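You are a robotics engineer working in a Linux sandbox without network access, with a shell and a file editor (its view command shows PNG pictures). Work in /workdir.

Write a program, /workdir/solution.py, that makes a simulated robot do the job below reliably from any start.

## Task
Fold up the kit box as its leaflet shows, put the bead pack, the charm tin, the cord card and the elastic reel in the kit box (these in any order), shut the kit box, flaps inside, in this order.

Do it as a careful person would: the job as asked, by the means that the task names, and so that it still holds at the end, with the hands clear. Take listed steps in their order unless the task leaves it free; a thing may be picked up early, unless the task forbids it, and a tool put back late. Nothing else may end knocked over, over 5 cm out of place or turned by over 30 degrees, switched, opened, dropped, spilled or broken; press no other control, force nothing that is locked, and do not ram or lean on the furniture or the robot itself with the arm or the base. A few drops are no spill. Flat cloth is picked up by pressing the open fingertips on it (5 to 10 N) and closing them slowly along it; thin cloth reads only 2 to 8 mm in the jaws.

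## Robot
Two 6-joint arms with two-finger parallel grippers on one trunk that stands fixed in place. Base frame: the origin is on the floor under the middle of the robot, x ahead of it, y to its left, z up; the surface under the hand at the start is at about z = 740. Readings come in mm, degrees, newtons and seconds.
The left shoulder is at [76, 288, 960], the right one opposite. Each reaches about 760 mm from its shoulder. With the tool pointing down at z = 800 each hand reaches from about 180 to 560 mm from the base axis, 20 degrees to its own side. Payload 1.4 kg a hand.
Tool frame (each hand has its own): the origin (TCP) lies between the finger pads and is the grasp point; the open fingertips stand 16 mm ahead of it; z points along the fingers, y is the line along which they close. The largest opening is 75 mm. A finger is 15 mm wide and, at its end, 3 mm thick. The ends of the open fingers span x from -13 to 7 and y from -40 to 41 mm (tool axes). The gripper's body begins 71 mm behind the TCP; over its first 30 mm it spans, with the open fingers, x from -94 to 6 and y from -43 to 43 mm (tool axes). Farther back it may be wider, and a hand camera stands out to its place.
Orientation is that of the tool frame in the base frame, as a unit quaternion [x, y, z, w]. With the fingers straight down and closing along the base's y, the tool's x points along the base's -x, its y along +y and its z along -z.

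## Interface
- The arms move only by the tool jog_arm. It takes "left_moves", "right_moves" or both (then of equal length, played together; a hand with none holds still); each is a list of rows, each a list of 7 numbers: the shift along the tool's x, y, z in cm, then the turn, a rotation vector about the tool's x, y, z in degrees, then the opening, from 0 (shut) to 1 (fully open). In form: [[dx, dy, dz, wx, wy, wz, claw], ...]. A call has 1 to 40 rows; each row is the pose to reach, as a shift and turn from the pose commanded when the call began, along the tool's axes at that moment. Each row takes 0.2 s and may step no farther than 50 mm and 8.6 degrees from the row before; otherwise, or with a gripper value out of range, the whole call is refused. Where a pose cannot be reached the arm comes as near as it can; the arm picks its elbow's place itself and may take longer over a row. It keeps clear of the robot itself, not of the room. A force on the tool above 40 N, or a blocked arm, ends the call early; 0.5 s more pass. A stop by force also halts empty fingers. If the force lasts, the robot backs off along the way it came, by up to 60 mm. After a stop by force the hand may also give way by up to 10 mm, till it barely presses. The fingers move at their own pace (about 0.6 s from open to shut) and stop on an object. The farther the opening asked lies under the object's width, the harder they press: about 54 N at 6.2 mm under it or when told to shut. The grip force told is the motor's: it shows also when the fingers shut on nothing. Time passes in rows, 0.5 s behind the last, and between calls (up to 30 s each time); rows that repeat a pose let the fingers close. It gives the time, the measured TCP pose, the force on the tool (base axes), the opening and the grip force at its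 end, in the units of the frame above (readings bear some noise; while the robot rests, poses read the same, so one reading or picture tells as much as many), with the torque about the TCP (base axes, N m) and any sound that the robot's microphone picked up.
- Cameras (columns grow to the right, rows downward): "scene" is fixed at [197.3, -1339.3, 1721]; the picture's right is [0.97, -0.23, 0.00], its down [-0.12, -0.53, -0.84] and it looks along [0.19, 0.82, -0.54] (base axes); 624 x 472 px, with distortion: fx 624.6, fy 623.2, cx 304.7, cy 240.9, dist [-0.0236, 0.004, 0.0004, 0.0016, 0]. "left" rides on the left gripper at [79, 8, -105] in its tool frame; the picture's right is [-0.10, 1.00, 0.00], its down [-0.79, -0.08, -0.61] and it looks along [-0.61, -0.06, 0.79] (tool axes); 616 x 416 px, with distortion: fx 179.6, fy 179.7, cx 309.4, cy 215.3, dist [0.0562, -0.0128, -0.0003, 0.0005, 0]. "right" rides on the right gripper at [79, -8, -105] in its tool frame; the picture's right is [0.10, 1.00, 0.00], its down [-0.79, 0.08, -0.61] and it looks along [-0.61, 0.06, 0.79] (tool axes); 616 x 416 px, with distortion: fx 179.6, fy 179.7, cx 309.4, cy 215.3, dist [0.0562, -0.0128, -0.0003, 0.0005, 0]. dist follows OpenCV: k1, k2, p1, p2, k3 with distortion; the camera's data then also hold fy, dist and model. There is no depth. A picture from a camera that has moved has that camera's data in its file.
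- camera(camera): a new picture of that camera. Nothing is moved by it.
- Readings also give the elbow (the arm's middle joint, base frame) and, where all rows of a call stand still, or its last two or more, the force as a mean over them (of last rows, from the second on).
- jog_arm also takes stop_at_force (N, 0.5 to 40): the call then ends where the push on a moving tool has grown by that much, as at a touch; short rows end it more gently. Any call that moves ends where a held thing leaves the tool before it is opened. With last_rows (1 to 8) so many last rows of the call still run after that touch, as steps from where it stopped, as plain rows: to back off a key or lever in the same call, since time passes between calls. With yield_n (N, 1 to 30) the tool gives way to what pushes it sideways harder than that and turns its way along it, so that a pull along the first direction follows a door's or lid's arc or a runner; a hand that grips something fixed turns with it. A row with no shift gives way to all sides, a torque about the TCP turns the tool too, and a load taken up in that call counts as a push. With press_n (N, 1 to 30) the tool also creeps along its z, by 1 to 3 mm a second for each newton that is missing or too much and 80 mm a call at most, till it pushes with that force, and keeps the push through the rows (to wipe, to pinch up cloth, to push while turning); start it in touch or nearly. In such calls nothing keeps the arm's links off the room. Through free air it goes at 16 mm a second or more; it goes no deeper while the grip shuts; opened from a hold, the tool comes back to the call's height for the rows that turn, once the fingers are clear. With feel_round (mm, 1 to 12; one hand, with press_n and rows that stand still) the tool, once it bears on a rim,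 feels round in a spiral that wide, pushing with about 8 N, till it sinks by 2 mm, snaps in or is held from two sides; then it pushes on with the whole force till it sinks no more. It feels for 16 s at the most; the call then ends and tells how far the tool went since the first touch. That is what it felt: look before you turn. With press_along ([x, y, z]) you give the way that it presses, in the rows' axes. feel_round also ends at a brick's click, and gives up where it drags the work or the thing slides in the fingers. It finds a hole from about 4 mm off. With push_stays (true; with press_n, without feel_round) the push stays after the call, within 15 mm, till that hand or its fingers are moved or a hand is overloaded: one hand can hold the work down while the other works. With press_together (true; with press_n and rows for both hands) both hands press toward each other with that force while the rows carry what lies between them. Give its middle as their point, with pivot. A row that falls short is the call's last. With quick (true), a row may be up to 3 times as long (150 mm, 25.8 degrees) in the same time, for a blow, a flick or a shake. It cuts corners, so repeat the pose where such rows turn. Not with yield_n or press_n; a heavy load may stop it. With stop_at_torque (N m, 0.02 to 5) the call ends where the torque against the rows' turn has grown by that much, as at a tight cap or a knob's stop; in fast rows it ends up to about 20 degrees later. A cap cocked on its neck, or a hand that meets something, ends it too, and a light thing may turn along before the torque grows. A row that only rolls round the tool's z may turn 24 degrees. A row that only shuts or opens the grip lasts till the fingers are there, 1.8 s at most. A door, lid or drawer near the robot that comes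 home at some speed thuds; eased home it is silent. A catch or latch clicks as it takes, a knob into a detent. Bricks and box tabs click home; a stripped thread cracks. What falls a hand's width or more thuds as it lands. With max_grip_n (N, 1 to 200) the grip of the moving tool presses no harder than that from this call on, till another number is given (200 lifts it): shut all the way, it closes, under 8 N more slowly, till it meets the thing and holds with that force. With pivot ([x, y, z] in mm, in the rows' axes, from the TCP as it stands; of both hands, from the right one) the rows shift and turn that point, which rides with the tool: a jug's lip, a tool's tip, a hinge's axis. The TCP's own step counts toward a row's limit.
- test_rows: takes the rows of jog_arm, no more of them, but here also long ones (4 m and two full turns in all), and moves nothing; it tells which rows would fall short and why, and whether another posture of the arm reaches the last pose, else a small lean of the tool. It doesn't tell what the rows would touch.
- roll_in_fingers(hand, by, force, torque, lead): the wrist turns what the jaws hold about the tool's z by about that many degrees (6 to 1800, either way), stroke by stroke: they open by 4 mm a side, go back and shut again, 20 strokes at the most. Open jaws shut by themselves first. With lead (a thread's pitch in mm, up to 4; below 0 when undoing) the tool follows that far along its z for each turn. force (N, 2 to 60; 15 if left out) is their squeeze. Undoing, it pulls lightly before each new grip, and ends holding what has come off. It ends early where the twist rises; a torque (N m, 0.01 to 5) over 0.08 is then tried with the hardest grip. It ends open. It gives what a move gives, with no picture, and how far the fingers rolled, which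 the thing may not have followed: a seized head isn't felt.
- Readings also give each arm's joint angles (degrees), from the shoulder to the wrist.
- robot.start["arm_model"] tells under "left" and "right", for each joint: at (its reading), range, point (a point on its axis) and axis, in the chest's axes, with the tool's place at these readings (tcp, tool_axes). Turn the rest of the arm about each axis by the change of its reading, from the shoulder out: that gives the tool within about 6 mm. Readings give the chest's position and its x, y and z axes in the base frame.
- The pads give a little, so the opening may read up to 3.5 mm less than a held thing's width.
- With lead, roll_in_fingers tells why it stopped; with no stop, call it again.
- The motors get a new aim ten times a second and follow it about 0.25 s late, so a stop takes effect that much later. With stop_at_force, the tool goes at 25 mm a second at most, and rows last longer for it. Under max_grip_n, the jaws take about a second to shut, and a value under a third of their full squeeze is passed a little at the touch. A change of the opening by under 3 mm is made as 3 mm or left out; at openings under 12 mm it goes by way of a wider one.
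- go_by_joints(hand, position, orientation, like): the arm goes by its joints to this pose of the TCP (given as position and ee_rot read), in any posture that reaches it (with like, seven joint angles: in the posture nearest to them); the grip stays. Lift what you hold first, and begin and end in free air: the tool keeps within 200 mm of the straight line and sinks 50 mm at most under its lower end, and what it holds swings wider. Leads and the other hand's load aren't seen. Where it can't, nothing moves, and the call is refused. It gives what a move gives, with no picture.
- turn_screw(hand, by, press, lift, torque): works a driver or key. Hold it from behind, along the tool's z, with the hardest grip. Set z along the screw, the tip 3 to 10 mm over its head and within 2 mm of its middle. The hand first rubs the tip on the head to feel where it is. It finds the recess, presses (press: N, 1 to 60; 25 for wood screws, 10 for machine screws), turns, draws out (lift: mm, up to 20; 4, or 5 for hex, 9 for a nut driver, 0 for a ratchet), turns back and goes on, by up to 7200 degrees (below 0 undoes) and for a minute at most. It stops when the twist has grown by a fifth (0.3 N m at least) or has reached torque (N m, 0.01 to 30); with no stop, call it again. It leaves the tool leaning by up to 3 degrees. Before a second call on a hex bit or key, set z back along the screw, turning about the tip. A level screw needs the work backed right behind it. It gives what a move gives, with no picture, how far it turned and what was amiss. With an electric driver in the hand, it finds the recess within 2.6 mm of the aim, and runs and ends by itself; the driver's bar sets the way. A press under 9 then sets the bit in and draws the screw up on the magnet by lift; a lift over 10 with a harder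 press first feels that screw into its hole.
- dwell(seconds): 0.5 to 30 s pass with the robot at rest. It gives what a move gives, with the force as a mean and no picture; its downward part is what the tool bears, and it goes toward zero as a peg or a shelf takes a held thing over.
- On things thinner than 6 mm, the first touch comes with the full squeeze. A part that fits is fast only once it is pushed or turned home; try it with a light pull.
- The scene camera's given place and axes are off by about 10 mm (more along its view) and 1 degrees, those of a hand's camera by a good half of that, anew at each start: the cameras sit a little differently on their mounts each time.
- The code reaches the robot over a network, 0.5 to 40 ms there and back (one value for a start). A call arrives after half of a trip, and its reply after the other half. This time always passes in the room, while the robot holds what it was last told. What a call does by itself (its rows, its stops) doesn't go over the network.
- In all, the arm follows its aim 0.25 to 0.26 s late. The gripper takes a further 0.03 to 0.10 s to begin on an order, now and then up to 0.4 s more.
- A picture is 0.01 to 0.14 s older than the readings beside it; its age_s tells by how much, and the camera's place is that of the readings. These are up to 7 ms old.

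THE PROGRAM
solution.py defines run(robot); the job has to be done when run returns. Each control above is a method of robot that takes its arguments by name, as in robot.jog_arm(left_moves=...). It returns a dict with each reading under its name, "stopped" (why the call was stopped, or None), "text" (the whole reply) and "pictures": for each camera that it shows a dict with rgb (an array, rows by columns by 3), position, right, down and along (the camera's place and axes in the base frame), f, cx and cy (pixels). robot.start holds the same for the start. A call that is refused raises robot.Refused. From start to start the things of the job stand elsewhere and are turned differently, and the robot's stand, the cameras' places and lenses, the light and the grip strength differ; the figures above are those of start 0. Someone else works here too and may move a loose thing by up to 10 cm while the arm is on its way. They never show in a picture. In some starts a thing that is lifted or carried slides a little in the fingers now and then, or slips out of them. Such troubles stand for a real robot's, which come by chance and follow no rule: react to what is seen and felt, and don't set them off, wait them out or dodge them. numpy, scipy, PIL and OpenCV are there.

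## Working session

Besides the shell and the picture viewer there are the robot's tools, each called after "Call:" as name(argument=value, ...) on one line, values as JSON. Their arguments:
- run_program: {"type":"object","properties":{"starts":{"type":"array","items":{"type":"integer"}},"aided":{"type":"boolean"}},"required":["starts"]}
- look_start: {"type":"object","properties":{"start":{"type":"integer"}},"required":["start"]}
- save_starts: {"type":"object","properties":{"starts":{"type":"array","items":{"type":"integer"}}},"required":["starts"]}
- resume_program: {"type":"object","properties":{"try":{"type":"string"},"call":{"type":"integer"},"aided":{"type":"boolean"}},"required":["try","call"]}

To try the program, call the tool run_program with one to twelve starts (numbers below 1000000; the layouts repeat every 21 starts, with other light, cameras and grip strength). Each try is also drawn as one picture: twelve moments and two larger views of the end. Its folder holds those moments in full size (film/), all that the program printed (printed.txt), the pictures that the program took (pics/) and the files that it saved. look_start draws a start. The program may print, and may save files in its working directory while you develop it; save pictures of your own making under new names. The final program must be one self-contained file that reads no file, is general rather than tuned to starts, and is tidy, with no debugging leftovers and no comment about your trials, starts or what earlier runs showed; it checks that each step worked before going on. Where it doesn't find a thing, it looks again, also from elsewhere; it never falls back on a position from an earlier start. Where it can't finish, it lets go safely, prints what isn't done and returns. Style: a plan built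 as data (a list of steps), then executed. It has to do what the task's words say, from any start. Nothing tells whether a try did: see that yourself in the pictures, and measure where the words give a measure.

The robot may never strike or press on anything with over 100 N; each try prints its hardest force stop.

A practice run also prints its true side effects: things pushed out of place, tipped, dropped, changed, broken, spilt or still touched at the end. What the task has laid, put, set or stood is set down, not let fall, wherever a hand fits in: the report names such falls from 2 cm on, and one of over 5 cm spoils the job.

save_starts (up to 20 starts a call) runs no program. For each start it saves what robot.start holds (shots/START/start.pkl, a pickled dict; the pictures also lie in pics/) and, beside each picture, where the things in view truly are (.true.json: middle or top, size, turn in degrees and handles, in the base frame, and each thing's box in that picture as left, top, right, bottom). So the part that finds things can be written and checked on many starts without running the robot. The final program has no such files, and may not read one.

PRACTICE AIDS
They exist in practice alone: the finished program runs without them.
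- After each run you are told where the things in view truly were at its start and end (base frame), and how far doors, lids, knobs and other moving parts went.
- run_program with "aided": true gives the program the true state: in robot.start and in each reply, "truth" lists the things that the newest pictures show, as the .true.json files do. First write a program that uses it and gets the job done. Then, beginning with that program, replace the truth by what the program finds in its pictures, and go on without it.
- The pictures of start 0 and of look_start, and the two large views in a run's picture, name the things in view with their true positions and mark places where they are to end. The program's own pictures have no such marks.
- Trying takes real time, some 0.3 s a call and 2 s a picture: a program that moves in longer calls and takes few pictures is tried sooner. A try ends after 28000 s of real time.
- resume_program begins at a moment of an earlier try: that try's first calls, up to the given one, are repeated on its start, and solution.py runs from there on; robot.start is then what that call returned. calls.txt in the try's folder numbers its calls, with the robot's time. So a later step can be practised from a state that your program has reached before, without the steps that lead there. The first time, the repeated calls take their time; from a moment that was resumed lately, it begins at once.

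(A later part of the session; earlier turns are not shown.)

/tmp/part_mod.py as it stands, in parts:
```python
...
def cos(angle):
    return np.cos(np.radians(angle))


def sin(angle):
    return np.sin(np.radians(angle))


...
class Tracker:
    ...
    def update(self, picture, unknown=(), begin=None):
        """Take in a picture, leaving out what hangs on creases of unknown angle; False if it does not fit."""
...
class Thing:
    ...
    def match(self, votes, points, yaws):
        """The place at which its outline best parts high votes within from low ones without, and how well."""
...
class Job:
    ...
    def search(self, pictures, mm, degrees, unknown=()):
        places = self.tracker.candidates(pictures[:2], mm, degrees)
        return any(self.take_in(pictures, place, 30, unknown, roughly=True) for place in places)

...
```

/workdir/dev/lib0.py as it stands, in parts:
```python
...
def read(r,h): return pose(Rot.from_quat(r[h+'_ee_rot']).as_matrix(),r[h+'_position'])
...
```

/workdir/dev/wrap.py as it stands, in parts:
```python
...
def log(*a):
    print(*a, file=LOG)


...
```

View /workdir/v/inbox.png

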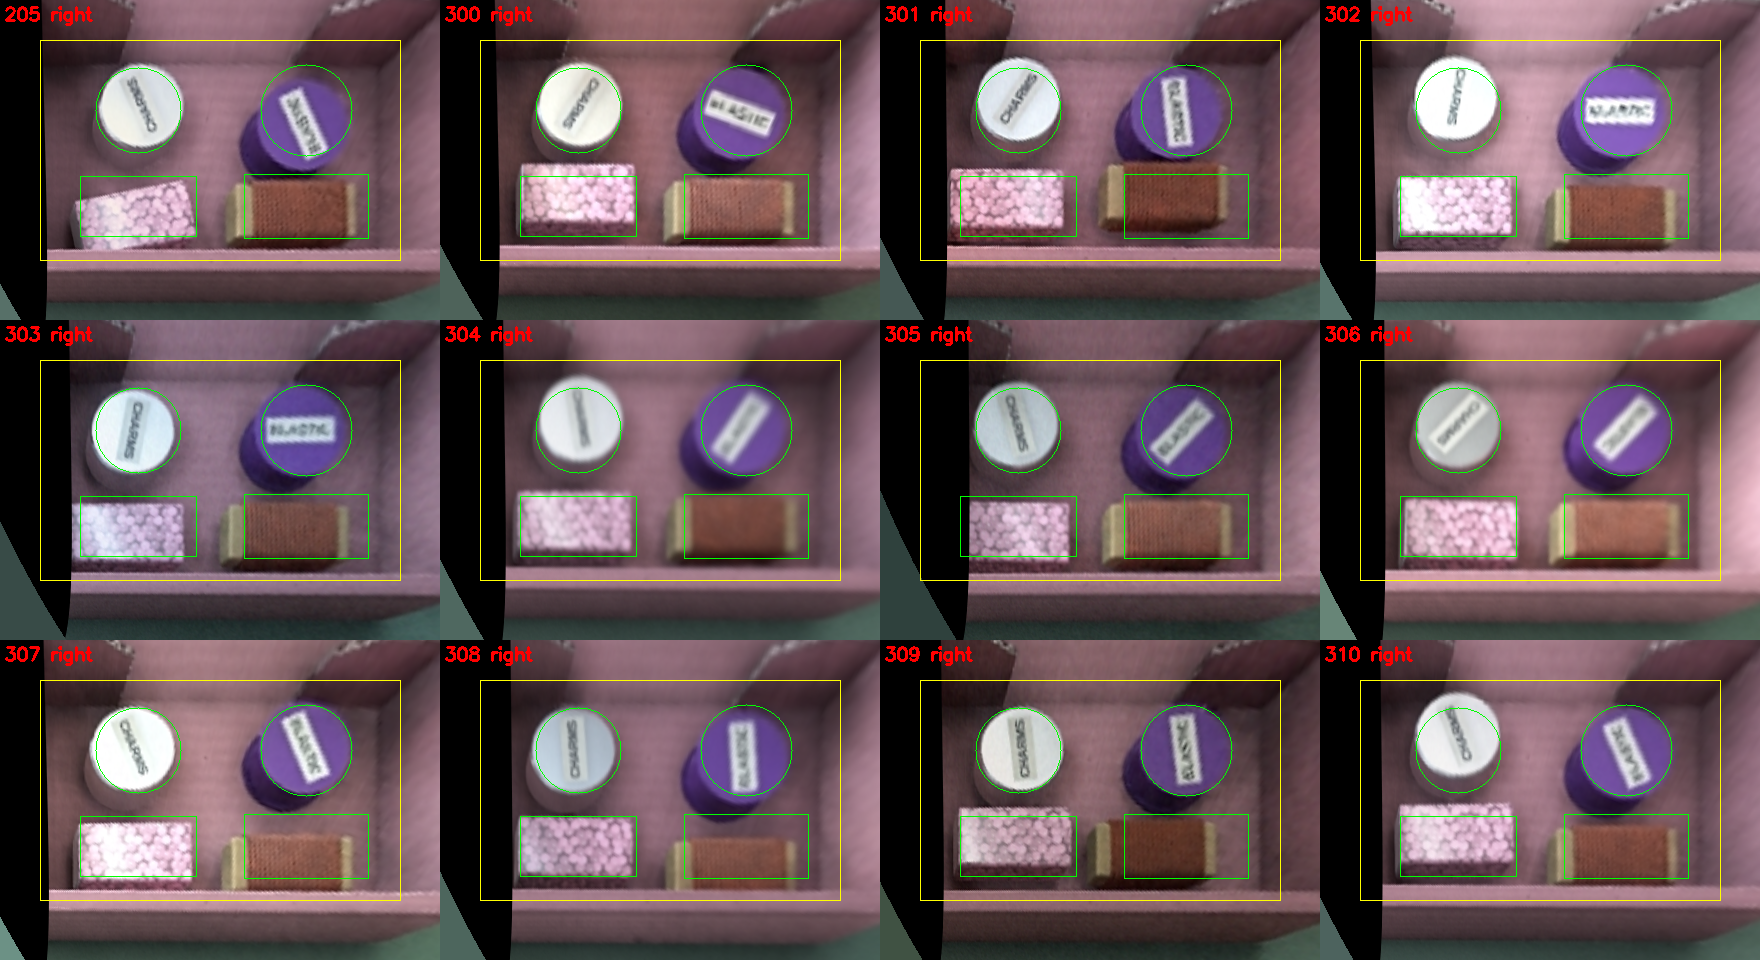

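```bash
cd /workdir && sed -n '628,823p' runs/087_start309/log.txt | grep -E "flap=|lid=|FAILED|team|press|box\(.*t[1-9]" | cut -c1-165 | head -70; echo; for s in 300 303; do awk '/== 15/,/FAILED test/' runs/087_start$s/log.txt | grep -E "tuck|press|look" | cut -c1-150; echo; done
```

```text
   FAILED the flap does not go in
   scanned bw=86(85) lid=100(78)
   team@599 [('l', [28, 1]), ('r', [22, -1])] margin 9
608 p2251/press L(2,0,67)e(2,-3,14)F(0,-2,-5) MOVED  pack(3,-7) MOVED  card(5,-7) MOVED m tin(6,-6) box(5,-6,0;-0;t0)
609 press/steer L(3,0,68)e(3,-3,21)F(0,-1,-7) box(5,-6,0;-0;t0)
610 press/steer L(3,0,68)e(3,-3,21)F(0,-1,-8) box(5,-6,0;-0;t0)
611 press/steer L(3,0,67)e(3,-3,20)F(0,0,-8) box(5,-6,0;-0;t0)
   FAILED the lid does not go all the way down
   scanned bw=90(85) lid=72(78)
   team@618 [('l', [28, 1]), ('r', [30, -1])] margin 7
623 p2245/push_over L(-1,83,103)e(-1,1,0) R(-4,-44,52)e(-4,1,0) flap=88 MOVED  pack(3,7) MOVED  card(3,9) MOVED m tin(3,8) box(0,10,0;-0;t0)
624 p2245/push_over R(-4,-43,46)e(-4,2,3)F(0,1,-8) flap=90 box(1,13,0;-0;t0)
627 p2245/push_over L(-7,12,67)e(-7,-5,-5)F(0,-1,-2) R(-2,-43,51)e(-2,2,3) flap=88 box(1,13,0;-0;t0)
   FAILED the flap does not go in
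   scanned bw=86(85) lid=100(78)
   team@686 [('l', [28, 1]), ('r', [14, -1])] margin 6
694 p2251/press L(2,-2,67)e(2,-6,15)F(0,-2,-5) MOVED  pack(2,-4) MOVED  card(3,-5) MOVED m tin(6,-3) box(4,-4,0;-0;t0)
695 press/steer L(3,-2,68)e(3,-5,21)F(0,-1,-7) box(4,-4,0;-0;t0)
696 press/steer L(3,-2,68)e(3,-5,21)F(0,0,-8) box(4,-4,0;-0;t0)
697 press/steer L(3,0,68)e(3,-3,21)F(0,0,-8) box(4,-4,0;-0;t0)
   FAILED the lid does not go all the way down
   scanned bw=90(85) lid=72(78)
   team@703 [('l', [28, 1]), ('r', [22, -1])] margin 4
748 tuck/steer L(1,12,69)e(1,7,12)F(0,-2,-4) R(1,-49,51)e(1,0,0)F(0,3,1) flap=90 box(9,5,0;1;t0)
749 tuck/steer L(2,11,70)e(2,6,15)F(0,-3,-6) R(1,-50,51)e(1,-1,0)F(0,3,1) bw=88 lid=75 flap=92 box(9,5,0;1;t0)
751 tuck/steer L(2,9,71)e(2,5,16)F(0,-5,-9) R(1,-50,51)e(1,-1,0)F(0,3,1) bw=91 lid=72 flap=95 box(9,5,0;1;t0)
752 <genexpr>/tuck L(0,-9,70)e(0,-13,15)F(0,-5,-9) R(0,-99,57)e(0,-1,-2) bw=86 lid=78 flap=89 MOVED  pack(-5,-18) MOVED  card(-5,-19) MOVED m tin(-4,-18) box(8,-16,0
   FAILED the flap does not go in
   FAILED 5 tries did not do it

   look@535 ok n2 fit98,110 place(380,158,-18) off(-2,0,0;0.3)
551 <genexpr>/tuck L(-1,8,70)e(-1,-2,-2)F(0,-1,-2) R(1,-99,58)e(1,-1,-1) box(1,3,0;1;t0)
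552 <genexpr>/tuck L(-1,7,67)e(-1,-1,-2)F(0,-1,-2) lid=71 box(1,3,0;1;t0)
553 tuck/steer L(-1,7,66)e(-1,-1,-2)F(0,-1,-1) R(1,-94,58)e(1,0,-1)F(0,0,0) box(1,3,0;1;t0)
554 tuck/steer L(-1,6,66)e(-1,-1,-2)F(0,0,-1) R(1,-93,59)e(1,1,-0)F(0,0,0) box(1,3,0;1;t0)
555 tuck/steer L(-1,7,66)e(-1,-2,-2)F(0,0,-0) R(1,-76,60)e(1,2,1)F(0,0,0) box(1,3,0;1;t0)
556 tuck/steer L(0,8,67)e(0,0,-2)F(0,0,0) R(0,-72,55)e(0,0,-1)F(0,0,0) flap=54 box(1,3,0;1;t0)
557 tuck/steer L(0,8,68)e(0,0,-1)F(0,0,1) R(0,-68,52)e(0,-2,-2)F(0,1,0) flap=63 box(1,3,0;1;t0)
558 tuck/steer L(1,8,70)e(1,0,2)F(0,0,1) R(0,-63,52)e(0,-3,0)F(0,2,1) bw=89 flap=73 box(1,3,0;1;t0)
559 tuck/steer L(2,9,70)e(2,0,2)F(0,0,0) R(0,-58,50)e(0,-3,-1)F(0,3,1) flap=81 box(2,3,0;1;t0)
560 tuck/steer L(2,9,70)e(2,1,2)F(0,0,0) R(0,-54,47)e(0,-4,-4)F(0,3,1) flap=88 box(2,3,0;1;t0)
561 tuck/steer L(2,9,71)e(2,1,3)F(0,0,0) R(0,-52,48)e(0,-2,-3)F(0,3,2) flap=90 box(2,3,0;1;t0)
562 tuck/steer L(4,9,71)e(4,3,7)F(0,0,-0) R(1,-52,48)e(1,-1,-3)F(0,4,2) box(3,3,0;1;t0)
563 tuck/steer L(4,9,70)e(4,3,10)F(0,-1,-2) R(1,-53,47)e(1,-2,-4)F(0,4,3) box(4,4,0;1;t0)
564 tuck/steer L(5,8,67)e(5,4,10)F(0,-1,-5) R(1,-48,57)e(1,3,6)F(0,4,4) lid=74 flap=93 box(4,4,0;1;t0)
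565 tuck/steer L(5,9,67)e(5,4,12)F(-1,-2,-8) R(1,-48,57)e(1,3,6)F(0,3,2) box(4,4,0;1;t0)
566 tuck/steer L(5,8,67)e(5,4,12)F(-1,-3,-9) R(1,-49,57)e(1,2,6)F(0,3,1) bw=91 lid=72 flap=95 box(4,4,0;1;t0)
567 tuck/steer L(5,8,68)e(5,3,12)F(-1,-4,-9) R(1,-49,57)e(1,2,6)F(0,3,-0) box(4,4,0;1;t0)
568 <genexpr>/tuck L(4,-3,67)e(4,-7,12)F(-1,-4,-9) R(0,-97,59)e(0,1,-0) wt=81 flap=94 MOVED  pack(-2,-11) MOVED  card(-2,-12) MOVED m tin(-2,-11) MOVE
569 <genexpr>/tuck L(0,2,73)e(0,-7,3)F(0,-1,-2) bw=86 flap=59 box(2,-8,0;1;t0)
570 tuck/steer L(0,9,68)e(0,2,1)F(0,0,-3) R(1,-93,60)e(1,1,1)F(0,0,0) lid=74 box(2,-8,0;1;t0)
571 tuck/steer L(0,11,66)e(0,3,-1)F(0,0,-3) R(0,-93,60)e(0,1,1)F(0,0,0) lid=76 box(1,-8,0;1;t0)
572 tuck/steer L(0,10,66)e(0,2,-3)F(0,-1,-3) R(-1,-81,57)e(-1,-3,-2)F(0,0,-0) box(1,-8,0;1;t0)
573 tuck/steer L(-1,8,66)e(-1,0,-2)F(0,-1,-2) R(-1,-76,56)e(-1,-4,0)F(0,1,0) lid=74 flap=62 box(1,-8,0;1;t0)
574 tuck/steer L(0,9,68)e(0,1,-1)F(0,-1,-1) R(-1,-69,53)e(-1,-3,-1)F(0,2,0) flap=77 box(2,-8,0;1;t0)
575 tuck/steer L(0,9,68)e(0,1,-0)F(0,-1,-1) R(-1,-62,50)e(-1,-2,-2)F(0,2,1) flap=89 box(2,-8,0;1;t0)
576 tuck/steer L(2,9,70)e(2,1,2)F(0,-1,-1) R(1,-55,51)e(1,0,0)F(0,3,1) bw=84 lid=72 flap=100 box(3,-9,0;1;t0)
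577 tuck/steer L(2,9,70)e(2,1,2)F(0,-1,-1) R(0,-48,50)e(0,0,-1)F(0,3,1) flap=111 box(4,-8,0;1;t0)
578 tuck/steer L(2,8,70)e(2,2,5)F(0,-1,-2) R(0,-49,49)e(0,0,-2)F(0,3,1) box(4,-8,0;1;t0)
579 tuck/steer L(2,7,64)e(2,1,4)F(0,-2,-3) R(0,-52,48)e(0,-3,-3)F(0,3,2) lid=78 flap=108 box(4,-8,0;1;t0)
580 tuck/steer L(2,5,60)e(2,0,3)F(0,-2,-5) R(-1,-54,46)e(-1,-5,-5)F(0,4,2) bw=86 lid=82 flap=104 box(4,-8,0;1;t0)
581 tuck/press L(-4,1,46)e(-4,-3,-6)F(0,-2,-5) R(3,-80,52)e(3,0,-4) lid=94 flap=85 box(1,-9,0;1;t0)
582 press/steer L(-5,0,44)e(-5,-3,-3)F(0,-1,-3) bw=88 box(1,-9,0;1;t0)
583 press/steer L(-5,0,44)e(-5,-3,-3)F(0,-1,-2) box(1,-9,0;1;t0)
584 press/steer L(-4,1,44)e(-4,-2,-3)F(1,0,-1) lid=96 flap=84 box(1,-9,0;1;t0)
   look@588 ok n2 fit17,18 place(378,153,-17) off(2,-4,0;0.0)
   look@592 ok n2 fit15,30 place(377,152,-17) off(1,1,0;-0.2)
593 look/travel L(-4,5,104)e(-1,-1,1) R(1,-73,101)e(-1,1,-2)

   look@468 ok n2 fit67,94 place(501,-6,-23) off(-1,0,0;-0.1)
484 <genexpr>/tuck L(0,8,72)e(0,-2,-1)F(0,0,-2) R(0,-100,58)e(0,-2,-1)
485 <genexpr>/tuck L(0,8,72)e(0,-1,2)F(0,-1,-2)
486 tuck/steer L(0,6,67)e(0,-2,-0)F(0,-1,-2) R(1,-93,60)e(1,1,1)F(0,0,0) lid=71
487 tuck/steer L(0,5,66)e(0,-3,-1)F(0,-1,-2) R(0,-93,59)e(0,1,-0)F(0,0,0)
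488 tuck/steer L(-1,7,65)e(-1,-1,-4)F(0,0,-2) R(-1,-80,57)e(-1,-2,-2) lid=73
489 tuck/steer L(0,8,65)e(0,-1,-3)F(0,0,-2) R(-2,-75,54)e(-2,-3,-2)F(0,1,0) flap=54
490 tuck/steer L(0,9,67)e(0,1,-1)F(0,0,-1) R(-1,-70,53)e(-1,-4,-1)F(0,2,1) bw=88 flap=63
491 tuck/steer L(1,12,68)e(1,4,-0)F(0,0,-1) R(0,-61,51)e(0,-1,-1)F(0,3,1) bw=85 lid=75 flap=74
492 tuck/steer L(2,13,70)e(2,5,2)F(0,0,-1) R(0,-55,52)e(0,0,1)F(0,3,1) lid=74 flap=86
493 tuck/steer L(2,13,70)e(2,5,2)F(0,0,-1) R(0,-50,50)e(0,0,-1)F(0,3,1) flap=94
494 tuck/steer L(2,13,70)e(2,6,6)F(0,-1,-1) R(0,-50,50)e(0,1,-1)F(0,3,1)
495 tuck/steer L(2,11,70)e(2,5,10)F(0,-2,-2) R(0,-52,49)e(0,-1,-2)F(0,3,2) bw=87 lid=71
496 tuck/steer L(2,8,71)e(2,4,13)F(0,-3,-3) R(0,-53,49)e(0,-2,-2)F(0,3,2) bw=90 lid=68 flap=96
497 tuck/steer L(2,7,71)e(2,3,15)F(0,-3,-5) R(0,-53,49)e(0,-2,-2)F(0,4,3) flap=98
498 tuck/steer L(-10,-7,47)e(-10,-11,-9)F(0,-4,-8) R(8,-16,68)e(8,35,17)F(0,4,3) lid=93 flap=87 rbe=93 MOVED  pack(-9,-4) MOVED  card(-10,-3) MOVED m 
499 tuck/press L(-10,-6,46)e(-10,-10,-6)F(0,-2,-5) R(1,-80,54)e(1,0,-2) box(-7,-9,0;-1;t0)
500 press/steer L(-9,-2,45)e(-9,-6,-2)F(0,-1,-4) box(-7,-9,0;-1;t0)
501 press/steer L(-9,-1,45)e(-9,-4,-2)F(1,0,-4) bw=87 lid=96 flap=84 rbe=89 box(-7,-9,0;-1;t0)
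502 press/steer L(-7,0,45)e(-7,-3,-2)F(1,1,-3) box(-5,-8,0;-1;t0)
   look@506 ok n2 fit62,63 place(493,-9,-24) off(1,-1,0;-0.9)
   look@510 ok n2 fit26,55 place(492,-7,-24) off(2,-2,0;0.4)
511 look/travel L(-4,2,105)e(-3,-1,1) R(7,-78,102)e(-2,-2,-2)
```

```bash
cd /workdir
cat > dev/tucks.py <<'EOF'
"one line per tuck: state when the sweep ends, and how it went"
import re,glob,sys,numpy as np
c=lambda a:np.cos(np.radians(a));s_=lambda a:np.sin(np.radians(a))
for r in sys.argv[1:]:
    for d in sorted(glob.glob(f'runs/{int(r):03d}_start*')):
        try: L=open(d+'/log.txt').read().split('\n')
        except: continue
        A={};T=[];on=False;team=''
        for l in L:
            if l.startswith('== 15'): on=True
            if l.startswith('   team'): team=re.findall(r"\[(\d+), -?1\]",l)
            if not re.match(r'\d+ ',l): continue
            A.update({k:float(v) for k,v in re.findall(r' (\w+)=(-?\d+)',l)})
            if not on or not re.search('tuck|press',l[:30]): continue
            g=lambda p:(lambda m:np.array(m[1].split(','),float) if m else None)(re.search(p,l))
            row=dict(n=int(l.split()[0]),L=g(r'L\(([-\d,]+)\)'),R=g(r'R\(([-\d,]+)\)'),box=g(r'box\(([-\d,]+);'),A=dict(A),l=l,F=g(r'R\([-\d,]+\)e\([-\d,]+\)F\(([-\d,]+)\)'))
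            if row['R'] is not None and row['R'][1]<-95 and 'steer' not in l: T.append([])
            if T: T[-1].append(row)
        for k,t in enumerate(T[:3]):
            S=[x for x in t if 'steer' in x['l'] and x['R'] is not None and x['R'][1]>-62]
            if not S: print(d[5:],k,'short');continue
            tip=lambda A:64+43*c(A['bw'])+117*c(A['bw']+A['lid'])+35*c(A['bw']+A['lid']+A['flap'])
            S=[x for x in S if x['A']['bw']+x['A']['lid']<167] or S[:1]
            b=max(S,key=lambda x:tip(x['A']));E=t[-1]['A']
            print(d[5:].replace('_start',':'),k,team,f"s={b['A']['bw']+b['A']['lid']:.0f} flap={b['A']['flap']:.0f} tip={tip(b['A']):.0f} Ly,z={b['L'][1:] if b['L'] is not None else ''} R={b['R'][1:]} F={b['F'][1:] if b['F'] is not None else ''} box={b['box'][1] if b['box'] is not None else 0:.0f} rows={len(t)} maxs={max(x['A']['bw']+x['A']['lid'] for x in S):.0f}",'OK' if E['bw']+E['lid']>178 else f"--- {E['bw']+E['lid']:.0f}")
EOF
python3 dev/tucks.py 81 82 84 85 87
```

```text
081:148 0 ['15', '14'] s=165 flap=108 tip=-48 Ly,z=[ 7. 65.] R=[-51.  50.] F=[4. 3.] box=0 rows=18 maxs=165 OK
081:150 0 ['15', '14'] s=153 flap=115 tip=-42 Ly,z=[10. 74.] R=[-47.  51.] F=[5. 4.] box=0 rows=17 maxs=164 OK
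081:151 0 ['15', '14'] s=157 flap=109 tip=-47 Ly,z=[ 9. 72.] R=[-50.  51.] F=[4. 2.] box=0 rows=18 maxs=162 OK
081:152 0 ['28', '14'] s=156 flap=112 tip=-43 Ly,z=[11. 71.] R=[-50.  49.] F=[4. 2.] box=-3 rows=17 maxs=166 OK
081:153 0 ['15', '14'] s=165 flap=109 tip=-47 Ly,z=[ 8. 64.] R=[-48.  50.] F=[4. 4.] box=2 rows=17 maxs=165 OK
081:159 0 ['28', '14'] s=156 flap=107 tip=-47 Ly,z=[ 9. 72.] R=[-48.  48.] F=[4. 4.] box=2 rows=18 maxs=157 OK
081:160 0 ['15', '14'] s=157 flap=112 tip=-45 Ly,z=[ 8. 69.] R=[-50.  51.] F=[4. 4.] box=0 rows=18 maxs=157 OK
081:163 0 ['15', '14'] s=164 flap=108 tip=-46 Ly,z=[ 6. 62.] R=[-50.  47.] F=[4. 4.] box=0 rows=17 maxs=164 OK
081:164 0 ['28', '14'] s=159 flap=103 tip=-49 Ly,z=[ 9. 71.] R=[-51.  48.] F=[4. 2.] box=0 rows=18 maxs=159 OK
081:165 0 ['15', '14'] s=154 flap=101 tip=-47 Ly,z=[11. 71.] R=[-51.  50.] F=[4. 3.] box=0 rows=18 maxs=158 OK
081:166 0 ['15', '14'] s=157 flap=108 tip=-47 Ly,z=[ 9. 71.] R=[-49.  49.] F=[4. 3.] box=0 rows=18 maxs=165 OK
081:167 0 ['15', '14'] s=164 flap=110 tip=-47 Ly,z=[ 6. 64.] R=[-51.  49.] F=[4. 3.] box=0 rows=19 maxs=164 OK
082:169 0 ['15', '14'] s=164 flap=108 tip=-46 Ly,z=[ 8. 64.] R=[-50.  49.] F=[4. 4.] box=0 rows=18 maxs=164 OK
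082:170 0 ['15', '14'] s=152 flap=110 tip=-43 Ly,z=[10. 72.] R=[-49.  51.] F=[4. 3.] box=-3 rows=17 maxs=155 OK
082:176 0 ['28', '14'] s=166 flap=102 tip=-50 Ly,z=[ 8. 63.] R=[-49.  49.] F=[3. 2.] box=0 rows=17 maxs=166 OK
082:177 0 ['28', '14'] s=165 flap=106 tip=-48 Ly,z=[ 4. 62.] R=[-50.  50.] F=[4. 4.] box=0 rows=19 maxs=165 OK
082:178 0 ['28', '14'] s=157 flap=101 tip=-49 Ly,z=[11. 71.] R=[-51.  51.] F=[3. 1.] box=2 rows=17 maxs=160 OK
082:179 0 ['15', '14'] s=165 flap=107 tip=-49 Ly,z=[ 6. 64.] R=[-51.  49.] F=[4. 4.] box=0 rows=18 maxs=165 OK
082:182 0 ['28', '14'] s=165 flap=107 tip=-46 Ly,z=[ 6. 64.] R=[-51.  50.] F=[3. 3.] box=0 rows=18 maxs=165 OK
082:183 0 ['28', '14'] s=157 flap=99 tip=-49 Ly,z=[12. 71.] R=[-50.  51.] F=[3. 1.] box=1 rows=17 maxs=159 OK
082:184 0 ['28', '14'] s=159 flap=93 tip=-53 Ly,z=[11. 71.] R=[-52.  49.] F=[3. 1.] box=0 rows=17 maxs=164 OK
082:188 0 ['15', '14'] s=157 flap=105 tip=-49 Ly,z=[ 8. 70.] R=[-51.  50.] F=[4. 2.] box=0 rows=18 maxs=159 OK
084:201 0 ['28', '14'] s=166 flap=98 tip=-50 Ly,z=[10. 62.] R=[-50.  50.] F=[3. 3.] box=3 rows=17 maxs=166 OK
084:202 0 ['28', '14'] s=156 flap=99 tip=-50 Ly,z=[10. 70.] R=[-52.  50.] F=[3. 1.] box=0 rows=19 maxs=159 OK
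084:203 0 ['28', '14'] s=156 flap=111 tip=-45 Ly,z=[11. 73.] R=[-47.  52.] F=[3. 2.] box=0 rows=17 maxs=156 OK
084:204 0 ['28', '14'] s=157 flap=107 tip=-47 Ly,z=[10. 71.] R=[-49.  49.] F=[4. 2.] box=0 rows=19 maxs=163 OK
084:205 0 ['15', '14'] s=158 flap=111 tip=-46 Ly,z=[ 8. 69.] R=[-47.  50.] F=[5. 4.] box=0 rows=17 maxs=165 --- 176
084:205 1 ['15', '14'] s=174 flap=90 tip=-53 Ly,z=[ 9. 69.] R=[-55.  53.] F=[ 1. -0.] box=-3 rows=16 maxs=174 --- 175
084:205 2 ['15', '14'] s=174 flap=90 tip=-53 Ly,z=[ 9. 68.] R=[-60.  56.] F=[ 1. -0.] box=3 rows=16 maxs=174 --- 175
084:206 0 ['28', '14'] s=165 flap=108 tip=-44 Ly,z=[ 9. 63.] R=[-50.  50.] F=[4. 4.] box=0 rows=17 maxs=165 OK
084:207 0 ['28', '14'] s=155 flap=111 tip=-45 Ly,z=[ 9. 70.] R=[-50.  51.] F=[4. 2.] box=-4 rows=19 maxs=158 OK
084:208 0 ['15', '14'] s=152 flap=113 tip=-42 Ly,z=[10. 74.] R=[-48.  50.] F=[4. 4.] box=-3 rows=17 maxs=166 OK
084:209 0 ['15', '14'] s=165 flap=108 tip=-48 Ly,z=[ 6. 62.] R=[-49.  49.] F=[4. 4.] box=0 rows=18 maxs=165 OK
084:211 0 ['15', '14'] s=154 flap=108 tip=-47 Ly,z=[11. 74.] R=[-49.  49.] F=[5. 3.] box=0 rows=18 maxs=165 OK
084:219 0 ['28', '14'] s=156 flap=102 tip=-50 Ly,z=[ 8. 71.] R=[-52.  49.] F=[4. 2.] box=0 rows=18 maxs=156 OK
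085:190 0 ['15', '14'] s=157 flap=109 tip=-47 Ly,z=[ 9. 69.] R=[-49.  49.] F=[4. 4.] box=0 rows=18 maxs=157 OK
087:205 0 ['28', '14'] s=157 flap=110 tip=-46 Ly,z=[ 9. 72.] R=[-48.  48.] F=[5. 3.] box=0 rows=21 maxs=159 OK
087:300 0 ['28', '22'] s=163 flap=93 tip=-56 Ly,z=[ 8. 67.] R=[-48.  57.] F=[4. 4.] box=4 rows=17 maxs=163 --- 163
087:300 1 ['28', '22'] s=156 flap=111 tip=-40 Ly,z=[ 9. 70.] R=[-48.  50.] F=[3. 1.] box=-8 rows=21 maxs=162 OK
087:301 0 ['28', '22'] s=159 flap=103 tip=-51 Ly,z=[ 9. 71.] R=[-50.  49.] F=[3. 1.] box=0 rows=22 maxs=159 OK
087:302 0 ['28', '22'] s=163 flap=109 tip=-45 Ly,z=[ 8. 64.] R=[-50.  50.] F=[4. 3.] box=0 rows=21 maxs=163 OK
087:303 0 ['28', '22'] s=159 flap=94 tip=-52 Ly,z=[13. 70.] R=[-50.  50.] F=[3. 1.] box=0 rows=23 maxs=160 OK
087:304 0 ['28', '22'] s=158 flap=97 tip=-52 Ly,z=[12. 71.] R=[-49.  50.] F=[4. 3.] box=0 rows=22 maxs=158 OK
087:305 0 ['28', '14'] s=162 flap=109 tip=-46 Ly,z=[ 7. 64.] R=[-50.  51.] F=[4. 2.] box=0 rows=21 maxs=162 OK
087:306 0 ['28', '22'] s=155 flap=104 tip=-47 Ly,z=[12. 72.] R=[-49.  53.] F=[3. 1.] box=0 rows=21 maxs=166 OK
087:307 0 ['28', '22'] s=165 flap=105 tip=-48 Ly,z=[ 6. 62.] R=[-50.  49.] F=[4. 3.] box=0 rows=21 maxs=165 OK
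087:308 0 ['28', '22'] s=155 flap=102 tip=-48 Ly,z=[10. 71.] R=[-50.  51.] F=[3. 2.] box=0 rows=22 maxs=160 OK
087:309 0 ['28', '22'] s=164 flap=75 tip=-65 Ly,z=[ 9. 66.] R=[-57.  55.] F=[2. 0.] box=0 rows=19 maxs=165 --- 165
087:309 1 ['28', '22'] s=163 flap=77 tip=-62 Ly,z=[11. 71.] R=[-44.  55.] F=[2. 1.] box=13 rows=20 maxs=165 --- 177
087:309 2 ['28', '22'] s=162 flap=89 tip=-55 Ly,z=[ 9. 71.] R=[-44.  54.] F=[4. 4.] box=9 rows=22 maxs=164 --- 162
087:310 0 ['15', '14'] s=159 flap=105 tip=-50 Ly,z=[ 8. 69.] R=[-50.  49.] F=[4. 3.] box=2 rows=21 maxs=159 OK
```

```bash
cd /workdir && for d in runs/08[247]_start*; do echo -n "${d:5} "; awk '/== 15/,/FAILED|== end/' $d/log.txt | awk '/tuck\/steer/{a[n++]=$0} /tuck\/press|<genexpr>\/tuck.*R\([-0-9]+,-(7|8)[0-9],/{for(i=n-5;i<n;i++){match(a[i],/L\([-0-9,]+\)e\([-0-9,]+\)(F\([-0-9,]+\))?/);s=substr(a[i],RSTART,RLENGTH);split(s,p,/[(),]/);match(a[i],/R\([-0-9,]+\)/);split(substr(a[i],RSTART,RLENGTH),q,/[(),]/);printf "z%s(e%s)F%s/R%s,%s  ",p[4],p[8],p[12],q[3],q[4]};exit}'; echo; done; grep -n "== 15" runs/087_start30[039]/log.txt
```

```text
082_start168 
082_start169 z72(e3)F-2/R-51,48  z72(e7)F-2/R-51,49  z72(e11)F-4/R-50,49  z64(e6)F-6/R-50,49  z61(e6)F-8/R-52,48  
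082_start170 z72(e3)F-1/R-54,51  z72(e4)F-1/R-49,51  z72(e8)F-2/R-49,51  z72(e11)F-4/R-49,51  z61(e4)F-7/R-54,49  
082_start175 
082_start176 z68(e-0)F1/R-56,50  z68(e-0)F1/R-52,49  z69(e4)F1/R-50,49  z63(e3)F-0/R-49,49  z61(e3)F-1/R-49,49  
082_start177 z70(e2)F-2/R-50,49  z71(e6)F-2/R-50,50  z72(e11)F-3/R-50,50  z73(e15)F-4/R-50,49  z62(e7)F-7/R-50,50  
082_start178 z71(e3)F0/R-53,52  z71(e3)F0/R-51,51  z71(e7)F-0/R-51,51  z71(e11)F-2/R-53,51  z57(e-0)F-4/R-54,50  
082_start179 z72(e4)F-1/R-51,48  z72(e7)F-2/R-51,49  z72(e11)F-3/R-51,49  z64(e6)F-6/R-51,49  z58(e3)F-8/R-53,48  
082_start182 z72(e3)F-1/R-50,50  z72(e7)F-2/R-50,50  z72(e12)F-3/R-50,50  z64(e6)F-5/R-51,50  z49(e-7)F-7/R-44,52  
082_start183 z71(e2)F-1/R-54,52  z71(e3)F-1/R-50,51  z71(e7)F-1/R-50,51  z72(e11)F-2/R-51,50  z60(e3)F-4/R-53,49  
082_start184 z71(e2)F-0/R-54,50  z71(e2)F-0/R-52,49  z70(e5)F-1/R-52,48  z66(e5)F-2/R-52,48  z56(e-1)F-4/R-49,50  
082_start188 z70(e1)F0/R-52,49  z70(e5)F0/R-52,50  z70(e9)F-1/R-51,50  z70(e12)F-3/R-51,50  z55(e-1)F-6/R-52,49  
084_start190 
084_start201 z70(e2)F0/R-55,49  z70(e2)F0/R-52,49  z70(e5)F-0/R-52,48  z70(e10)F-2/R-52,47  z62(e5)F-4/R-50,50  
084_start202 z70(e6)F-0/R-51,52  z71(e11)F-1/R-51,51  z71(e14)F-3/R-52,50  z69(e14)F-5/R-53,48  z52(e-4)F-7/R-50,48  
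084_start203 z73(e4)F-1/R-50,53  z73(e5)F-1/R-47,52  z72(e8)F-2/R-47,53  z71(e11)F-4/R-51,51  z60(e3)F-5/R-55,50  
084_start204 z70(e6)F-2/R-50,49  z70(e10)F-3/R-49,48  z66(e8)F-4/R-50,48  z65(e10)F-5/R-51,48  z59(e3)F-7/R-53,48  
084_start205 z70(e1)F-2/R-61,46  z73(e4)F-2/R-51,49  z73(e8)F-3/R-49,49  z69(e9)F-5/R-47,50  z62(e5)F-7/R-50,49  
084_start206 z71(e3)F-1/R-58,48  z72(e4)F-1/R-51,48  z72(e7)F-2/R-49,48  z63(e3)F-4/R-50,50  z58(e0)F-5/R-53,49  
084_start207 z70(e6)F-1/R-50,51  z70(e10)F-2/R-50,51  z71(e13)F-3/R-50,51  z69(e13)F-5/R-51,50  z59(e4)F-7/R-57,48  
084_start208 z72(e4)F-2/R-56,48  z74(e5)F-2/R-48,50  z74(e9)F-3/R-47,50  z72(e12)F-5/R-49,49  z62(e5)F-8/R-54,47  
084_start209 z70(e2)F-1/R-50,48  z70(e6)F-1/R-50,49  z71(e10)F-2/R-50,49  z71(e13)F-4/R-50,49  z62(e6)F-7/R-49,49  
084_start211 z74(e5)F-3/R-49,49  z74(e9)F-4/R-48,50  z73(e12)F-6/R-49,49  z64(e6)F-8/R-53,48  z62(e7)F-9/R-54,48  
084_start219 z70(e2)F-1/R-52,49  z70(e6)F-1/R-52,50  z70(e10)F-2/R-52,49  z71(e14)F-3/R-52,49  z60(e4)F-5/R-51,49  
087_start205 z71(e3)F-0/R-57,49  z72(e4)F-0/R-50,48  z72(e7)F-2/R-48,48  z69(e8)F-4/R-48,48  z60(e2)F-6/R-52,47  
087_start300 z70(e2)F-1/R-55,51  z70(e2)F-1/R-48,50  z70(e5)F-2/R-49,49  z64(e4)F-3/R-52,48  z60(e3)F-5/R-54,46  
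087_start301 z71(e2)F0/R-50,49  z71(e6)F-0/R-50,49  z70(e9)F-2/R-51,45  z63(e6)F-4/R-51,45  z56(e1)F-5/R-52,50  
087_start302 z72(e4)F-1/R-57,51  z72(e4)F-1/R-52,49  z73(e8)F-2/R-51,49  z64(e4)F-4/R-50,50  z58(e1)F-6/R-52,50  
087_start303 z70(e6)F-1/R-50,50  z70(e10)F-2/R-52,49  z71(e13)F-3/R-53,49  z71(e15)F-5/R-53,49  z47(e-9)F-8/R-16,68  
087_start304 z70(e2)F-0/R-53,49  z71(e2)F-0/R-51,50  z71(e7)F-1/R-49,50  z72(e12)F-3/R-50,50  z55(e-2)F-5/R-52,47  
087_start305 z72(e4)F0/R-54,51  z73(e4)F0/R-50,50  z72(e7)F-1/R-50,51  z64(e4)F-3/R-50,51  z57(e-0)F-5/R-53,50  
087_start306 z72(e4)F1/R-52,53  z72(e4)F1/R-49,53  z71(e7)F-0/R-50,51  z69(e9)F-2/R-56,47  z61(e3)F-4/R-55,47  
087_start307 z71(e3)F-0/R-56,51  z71(e3)F-0/R-50,49  z71(e7)F-1/R-50,49  z71(e11)F-2/R-50,49  z62(e5)F-5/R-50,49  
087_start308 z71(e3)F-0/R-51,51  z71(e7)F-1/R-50,51  z72(e11)F-2/R-51,51  z69(e11)F-4/R-52,50  z56(e1)F-6/R-54,49  
087_start309 z70(e10)F-4/R-48,52  z69(e11)F-5/R-49,51  z69(e14)F-7/R-49,51  z70(e14)F-9/R-49,51  z56(e1)F-9/R-48,51  
087_start310 z71(e3)F-0/R-57,49  z72(e4)F-0/R-50,49  z72(e7)F-1/R-50,49  z69(e9)F-3/R-50,49  z57(e-0)F-6/R-51,49  
runs/087_start300/log.txt:556:== 15 shut the box @531 851s real 1875s
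runs/087_start303/log.txt:494:== 15 shut the box @464 766s real 1779s
runs/087_start309/log.txt:552:== 15 shut the box @516 840s real 1873s
```

```bash
cd /workdir && sed -n '/^class Shut/,/^PLAN/p' src/i_steps.py && cat dev/b.py | head -80 && ls src dev
```

```text
class Shut(Step):
    """Push the lid over, steer its flap behind the front wall with a finger, and press it down."""
    title, result = "shut the box", {"back wall": 90, "lid": 90, "flap": 90}
    ranges = {"back wall": np.arange(26, 95, 4), "lid": np.arange(0, 101, 4)}
    RADIUS, SPRUNG = 60.0, {"back wall": 50, "lid": 48, "flap": 58}     # where it is pushed; how it stands if let go
    DOWN = 174                                                          # the two creases' bend when it looks shut

    def find_teams(self):
        pushers = parts("left", on_lid, [(37, 3, self.RADIUS, 60, 20), (90, 40, self.RADIUS, 40),
                                         (90, 65, self.RADIUS, 35), (90, 90, self.RADIUS, 35)], (15, 28, 0), (1,))
        guides = parts("right", before_box, [(-45, 43, 60), (-45, 43, 60), (-96, 59, 13), (-50, 51, 13)],
                       (14, 22, 30), (-1,))
        return pairs(pushers, guides)

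    @staticmethod
    def press(job, stroke, aside):
        """Press the lid down, while the other hand steps aside; gives whether the lid is felt to lie on the walls."""
        job.arms.go({"left": stroke(174), **aside}, push={"left": (0, -2, -5)}, mm=8)
        job.steer({"left": stroke(179)}, 3, most=(2, 2.5, 8))
        return job.arms.tip("left")[2] < 50.5

    def tuck(self, job, stroke, front, depth):
        """Sweep the flap in with the right finger and slide it down that finger; gives whether the lid went home."""
        arms, steer = job.arms, partial(job.steer, most=(4, 7, 9))
        arms.go({"right": front(-98, 59, 13)}, mm=12)
        arms.go({"left": stroke(157)}, push={"left": (0, -1, -2)}, mm=5)
        steer({"left": stroke(159), "right": front(-94, 59, 13)}, 2)
        for y, z, more in ((-78, 59, 0), (-72, 56, 0.4), (-66, 54, 0.6), (-60, 52, 0.6), (-55, 51, 0.5)):
            steer({"left": stroke(158), "right": front(y, z, 13)}, ahead={"right": more * Y})
        for _ in range(5):
            steer({"right": front(depth - 50, 51, 13)})
            if arms.tip("right")[1] > depth - 53:
                break
        for raised in (162, 166, 169, 171, 171, 171):
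            steer({"left": stroke(raised), "right": front(depth - 51, 51, 13)})
            if arms.tip("right")[1] < -59:
                break
            if arms.tip("left")[2] < 62.5:
                return self.press(job, stroke, {"right": front(-80, 56, 13)})
        return False

    def push_over(self, job, stroke, front, begin):
        """Push the lid till its wings are in, while the right finger holds the front wall down."""
        def contact(raised):
            return tip_of(stroke(raised)), unit(tip_of(stroke(raised + 4)) - tip_of(stroke(raised - 4)))

        arms, behind = job.arms, stroke(begin, 14)
        job.approach({"left": shift(y=85) @ behind, "right": front(-45, 43, 60)})
        arms.go({"left": shift(y=70, z=25) @ behind, "right": front(-45, 52, 60)})
        arms.go({"right": front(-45, 43, 60)}, push={"right": (0, 1, -12)}, mm=5, hold=2)
        arms.go({"left": behind}, mm=15)
        job.tracker.expect_angles(self.SPRUNG)
        if job.follow("left", stroke, contact, lambda raised: 2.0, begin, 153, step=15) < 145:
            raise Failed("the wings do not go in")
        arms.go({"left": stroke(154), "right": front(-45, 48, 60)}, push={"left": (0, -1.2, -2.5)})
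        job.steer({"left": stroke(154), "right": front(-47, 54, 60)}, 2)
        arms.go({"right": [front(-75, 60, 60), front(-100, 64, 45)]}, mm=12, push={"right": arms.push("right")})

    def perform(self, job, pusher, guide):
        tracker = job.tracker
        begin = tracker.angles["back wall"] + tracker.angles["lid"]
        lid = tracker.angles["lid"] * (begin < self.DOWN)

        def stroke(raised, off=0.0):
            back = min(raised - lid, 91)
            return pusher.stroke(back, raised - back, self.RADIUS, np.interp(raised, [45, 140], [60, 35]), off)

        if begin < self.DOWN:
            self.push_over(job, stroke, guide.stroke, begin)
            if not any(self.tuck(job, stroke, guide.stroke, depth) for depth in (0, 2, 4)):
                raise Failed("the flap does not go in")
        else:
            job.approach({"left": stroke(174)})
            job.arms.go({"left": stroke(160)})
            if not self.press(job, stroke, {}):
                raise Failed("the lid does not go all the way down")
        job.ease("left")
        tracker.expect_angles(self.result)
        try:
            angles = job.review(self.ranges)
            if angles["back wall"] + angles["lid"] < self.DOWN:
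                raise Failed("the lid stands open")
        except Failed:
            tracker.expect_angles(self.SPRUNG)
            raise


PLAN = [
"b.py [stop=N] [tries=N] [from=RUN:START:CALL] [patch=file]: build solution.py with the dev wrapper"
import sys,glob,pickle
o=dict(a.split('=') for a in sys.argv[1:])
src=''.join(open(f).read() for f in sorted(glob.glob('/workdir/src/*.py')))
if 'patch' in o: src+='\n\n'+open('/workdir/dev/'+o['patch']).read()
st=None
if 'from' in o:
    r,s,c=map(int,o['from'].split(':'));S=pickle.load(open(f'/workdir/runs/{r:03d}_start{s}/state.pkl','rb'));st=S[c]
src+=open('/workdir/dev/wrap.py').read()+f"STOP={o.get('stop',99)}\nSTATE={st!r}\n"+(f"ATTEMPTS={o['tries']}\n" if 'tries' in o else '')
open('/workdir/solution.py','w').write(src)
dev:
b.py
ba.py
bak
body.py
body2.py
cal19.pkl
cal19b.pkl
cases.pkl
close.pkl
colr.pkl
dry.py
ds.py
e1.py
e10.py
e11.py
e12.py
e13.py
e14.py
e15.py
e16.py
e17.py
e18.py
e19.py
e2.py
e20.py
e21.py
e22.py
e23.py
e24.py
e25.py
e26.py
e27.py
e28.py
e29.py
e3.py
e30.py
e31.py
e32.py
e33.py
e34.py
e35.py
e36.py
e37.py
e38.py
e39.py
e4.py
e5.py
e6.py
e7.py
e8.py
e9.py
ears.py
ed.py
ends.py
feats.pkl
flat.py
inbox.py
kin.py
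last.sh
lay.py
ld.py
lf.sh
lf2.sh
lg.sh
lib0.py
lib1.py
lint.py
looks.pkl
looks0.pkl
mk.py
model.py
mont.py
ops.py
ov.py
p1.py
p2.py
p3.py
p4.py
p5.py
p6.py
p7.py
p8.py
pic.py
placed.py
rect.py
rig2.py
rig3.py
show.py
sm.sh
spots.pkl
st.py
t.py
t_arm.py
t_arm2.py
t_arm3.py
t_arm4.py
t_cal.py
t_case.py
t_close.py
t_col.py
t_colr.py
t_feat.py
t_fit.py
t_fold.py
t_g.py
t_goods.py
t_grasp.py
t_lead.py
t_lf.py
t_lf2.py
t_look.py
t_m.py
t_map.py
t_mask.py
t_mid.py
t_oh.py
t_pk.py
t_plan.py
t_scan.py
t_shut.py
t_spot.py
t_spots.py
t_sur.py
t_tab.py
t_tin.py
t_v.py
t_view.py
tabs.pkl
template.png
top.py
trk19.pkl
tucks.py
w.sh
wrap.py
x1.py
x2.py

src:
a_geometry.py
b_card.py
c_vision.py
d_motion.py
e_scene.py
f_planner.py
g_strokes.py
h_job.py
i_steps.py
```

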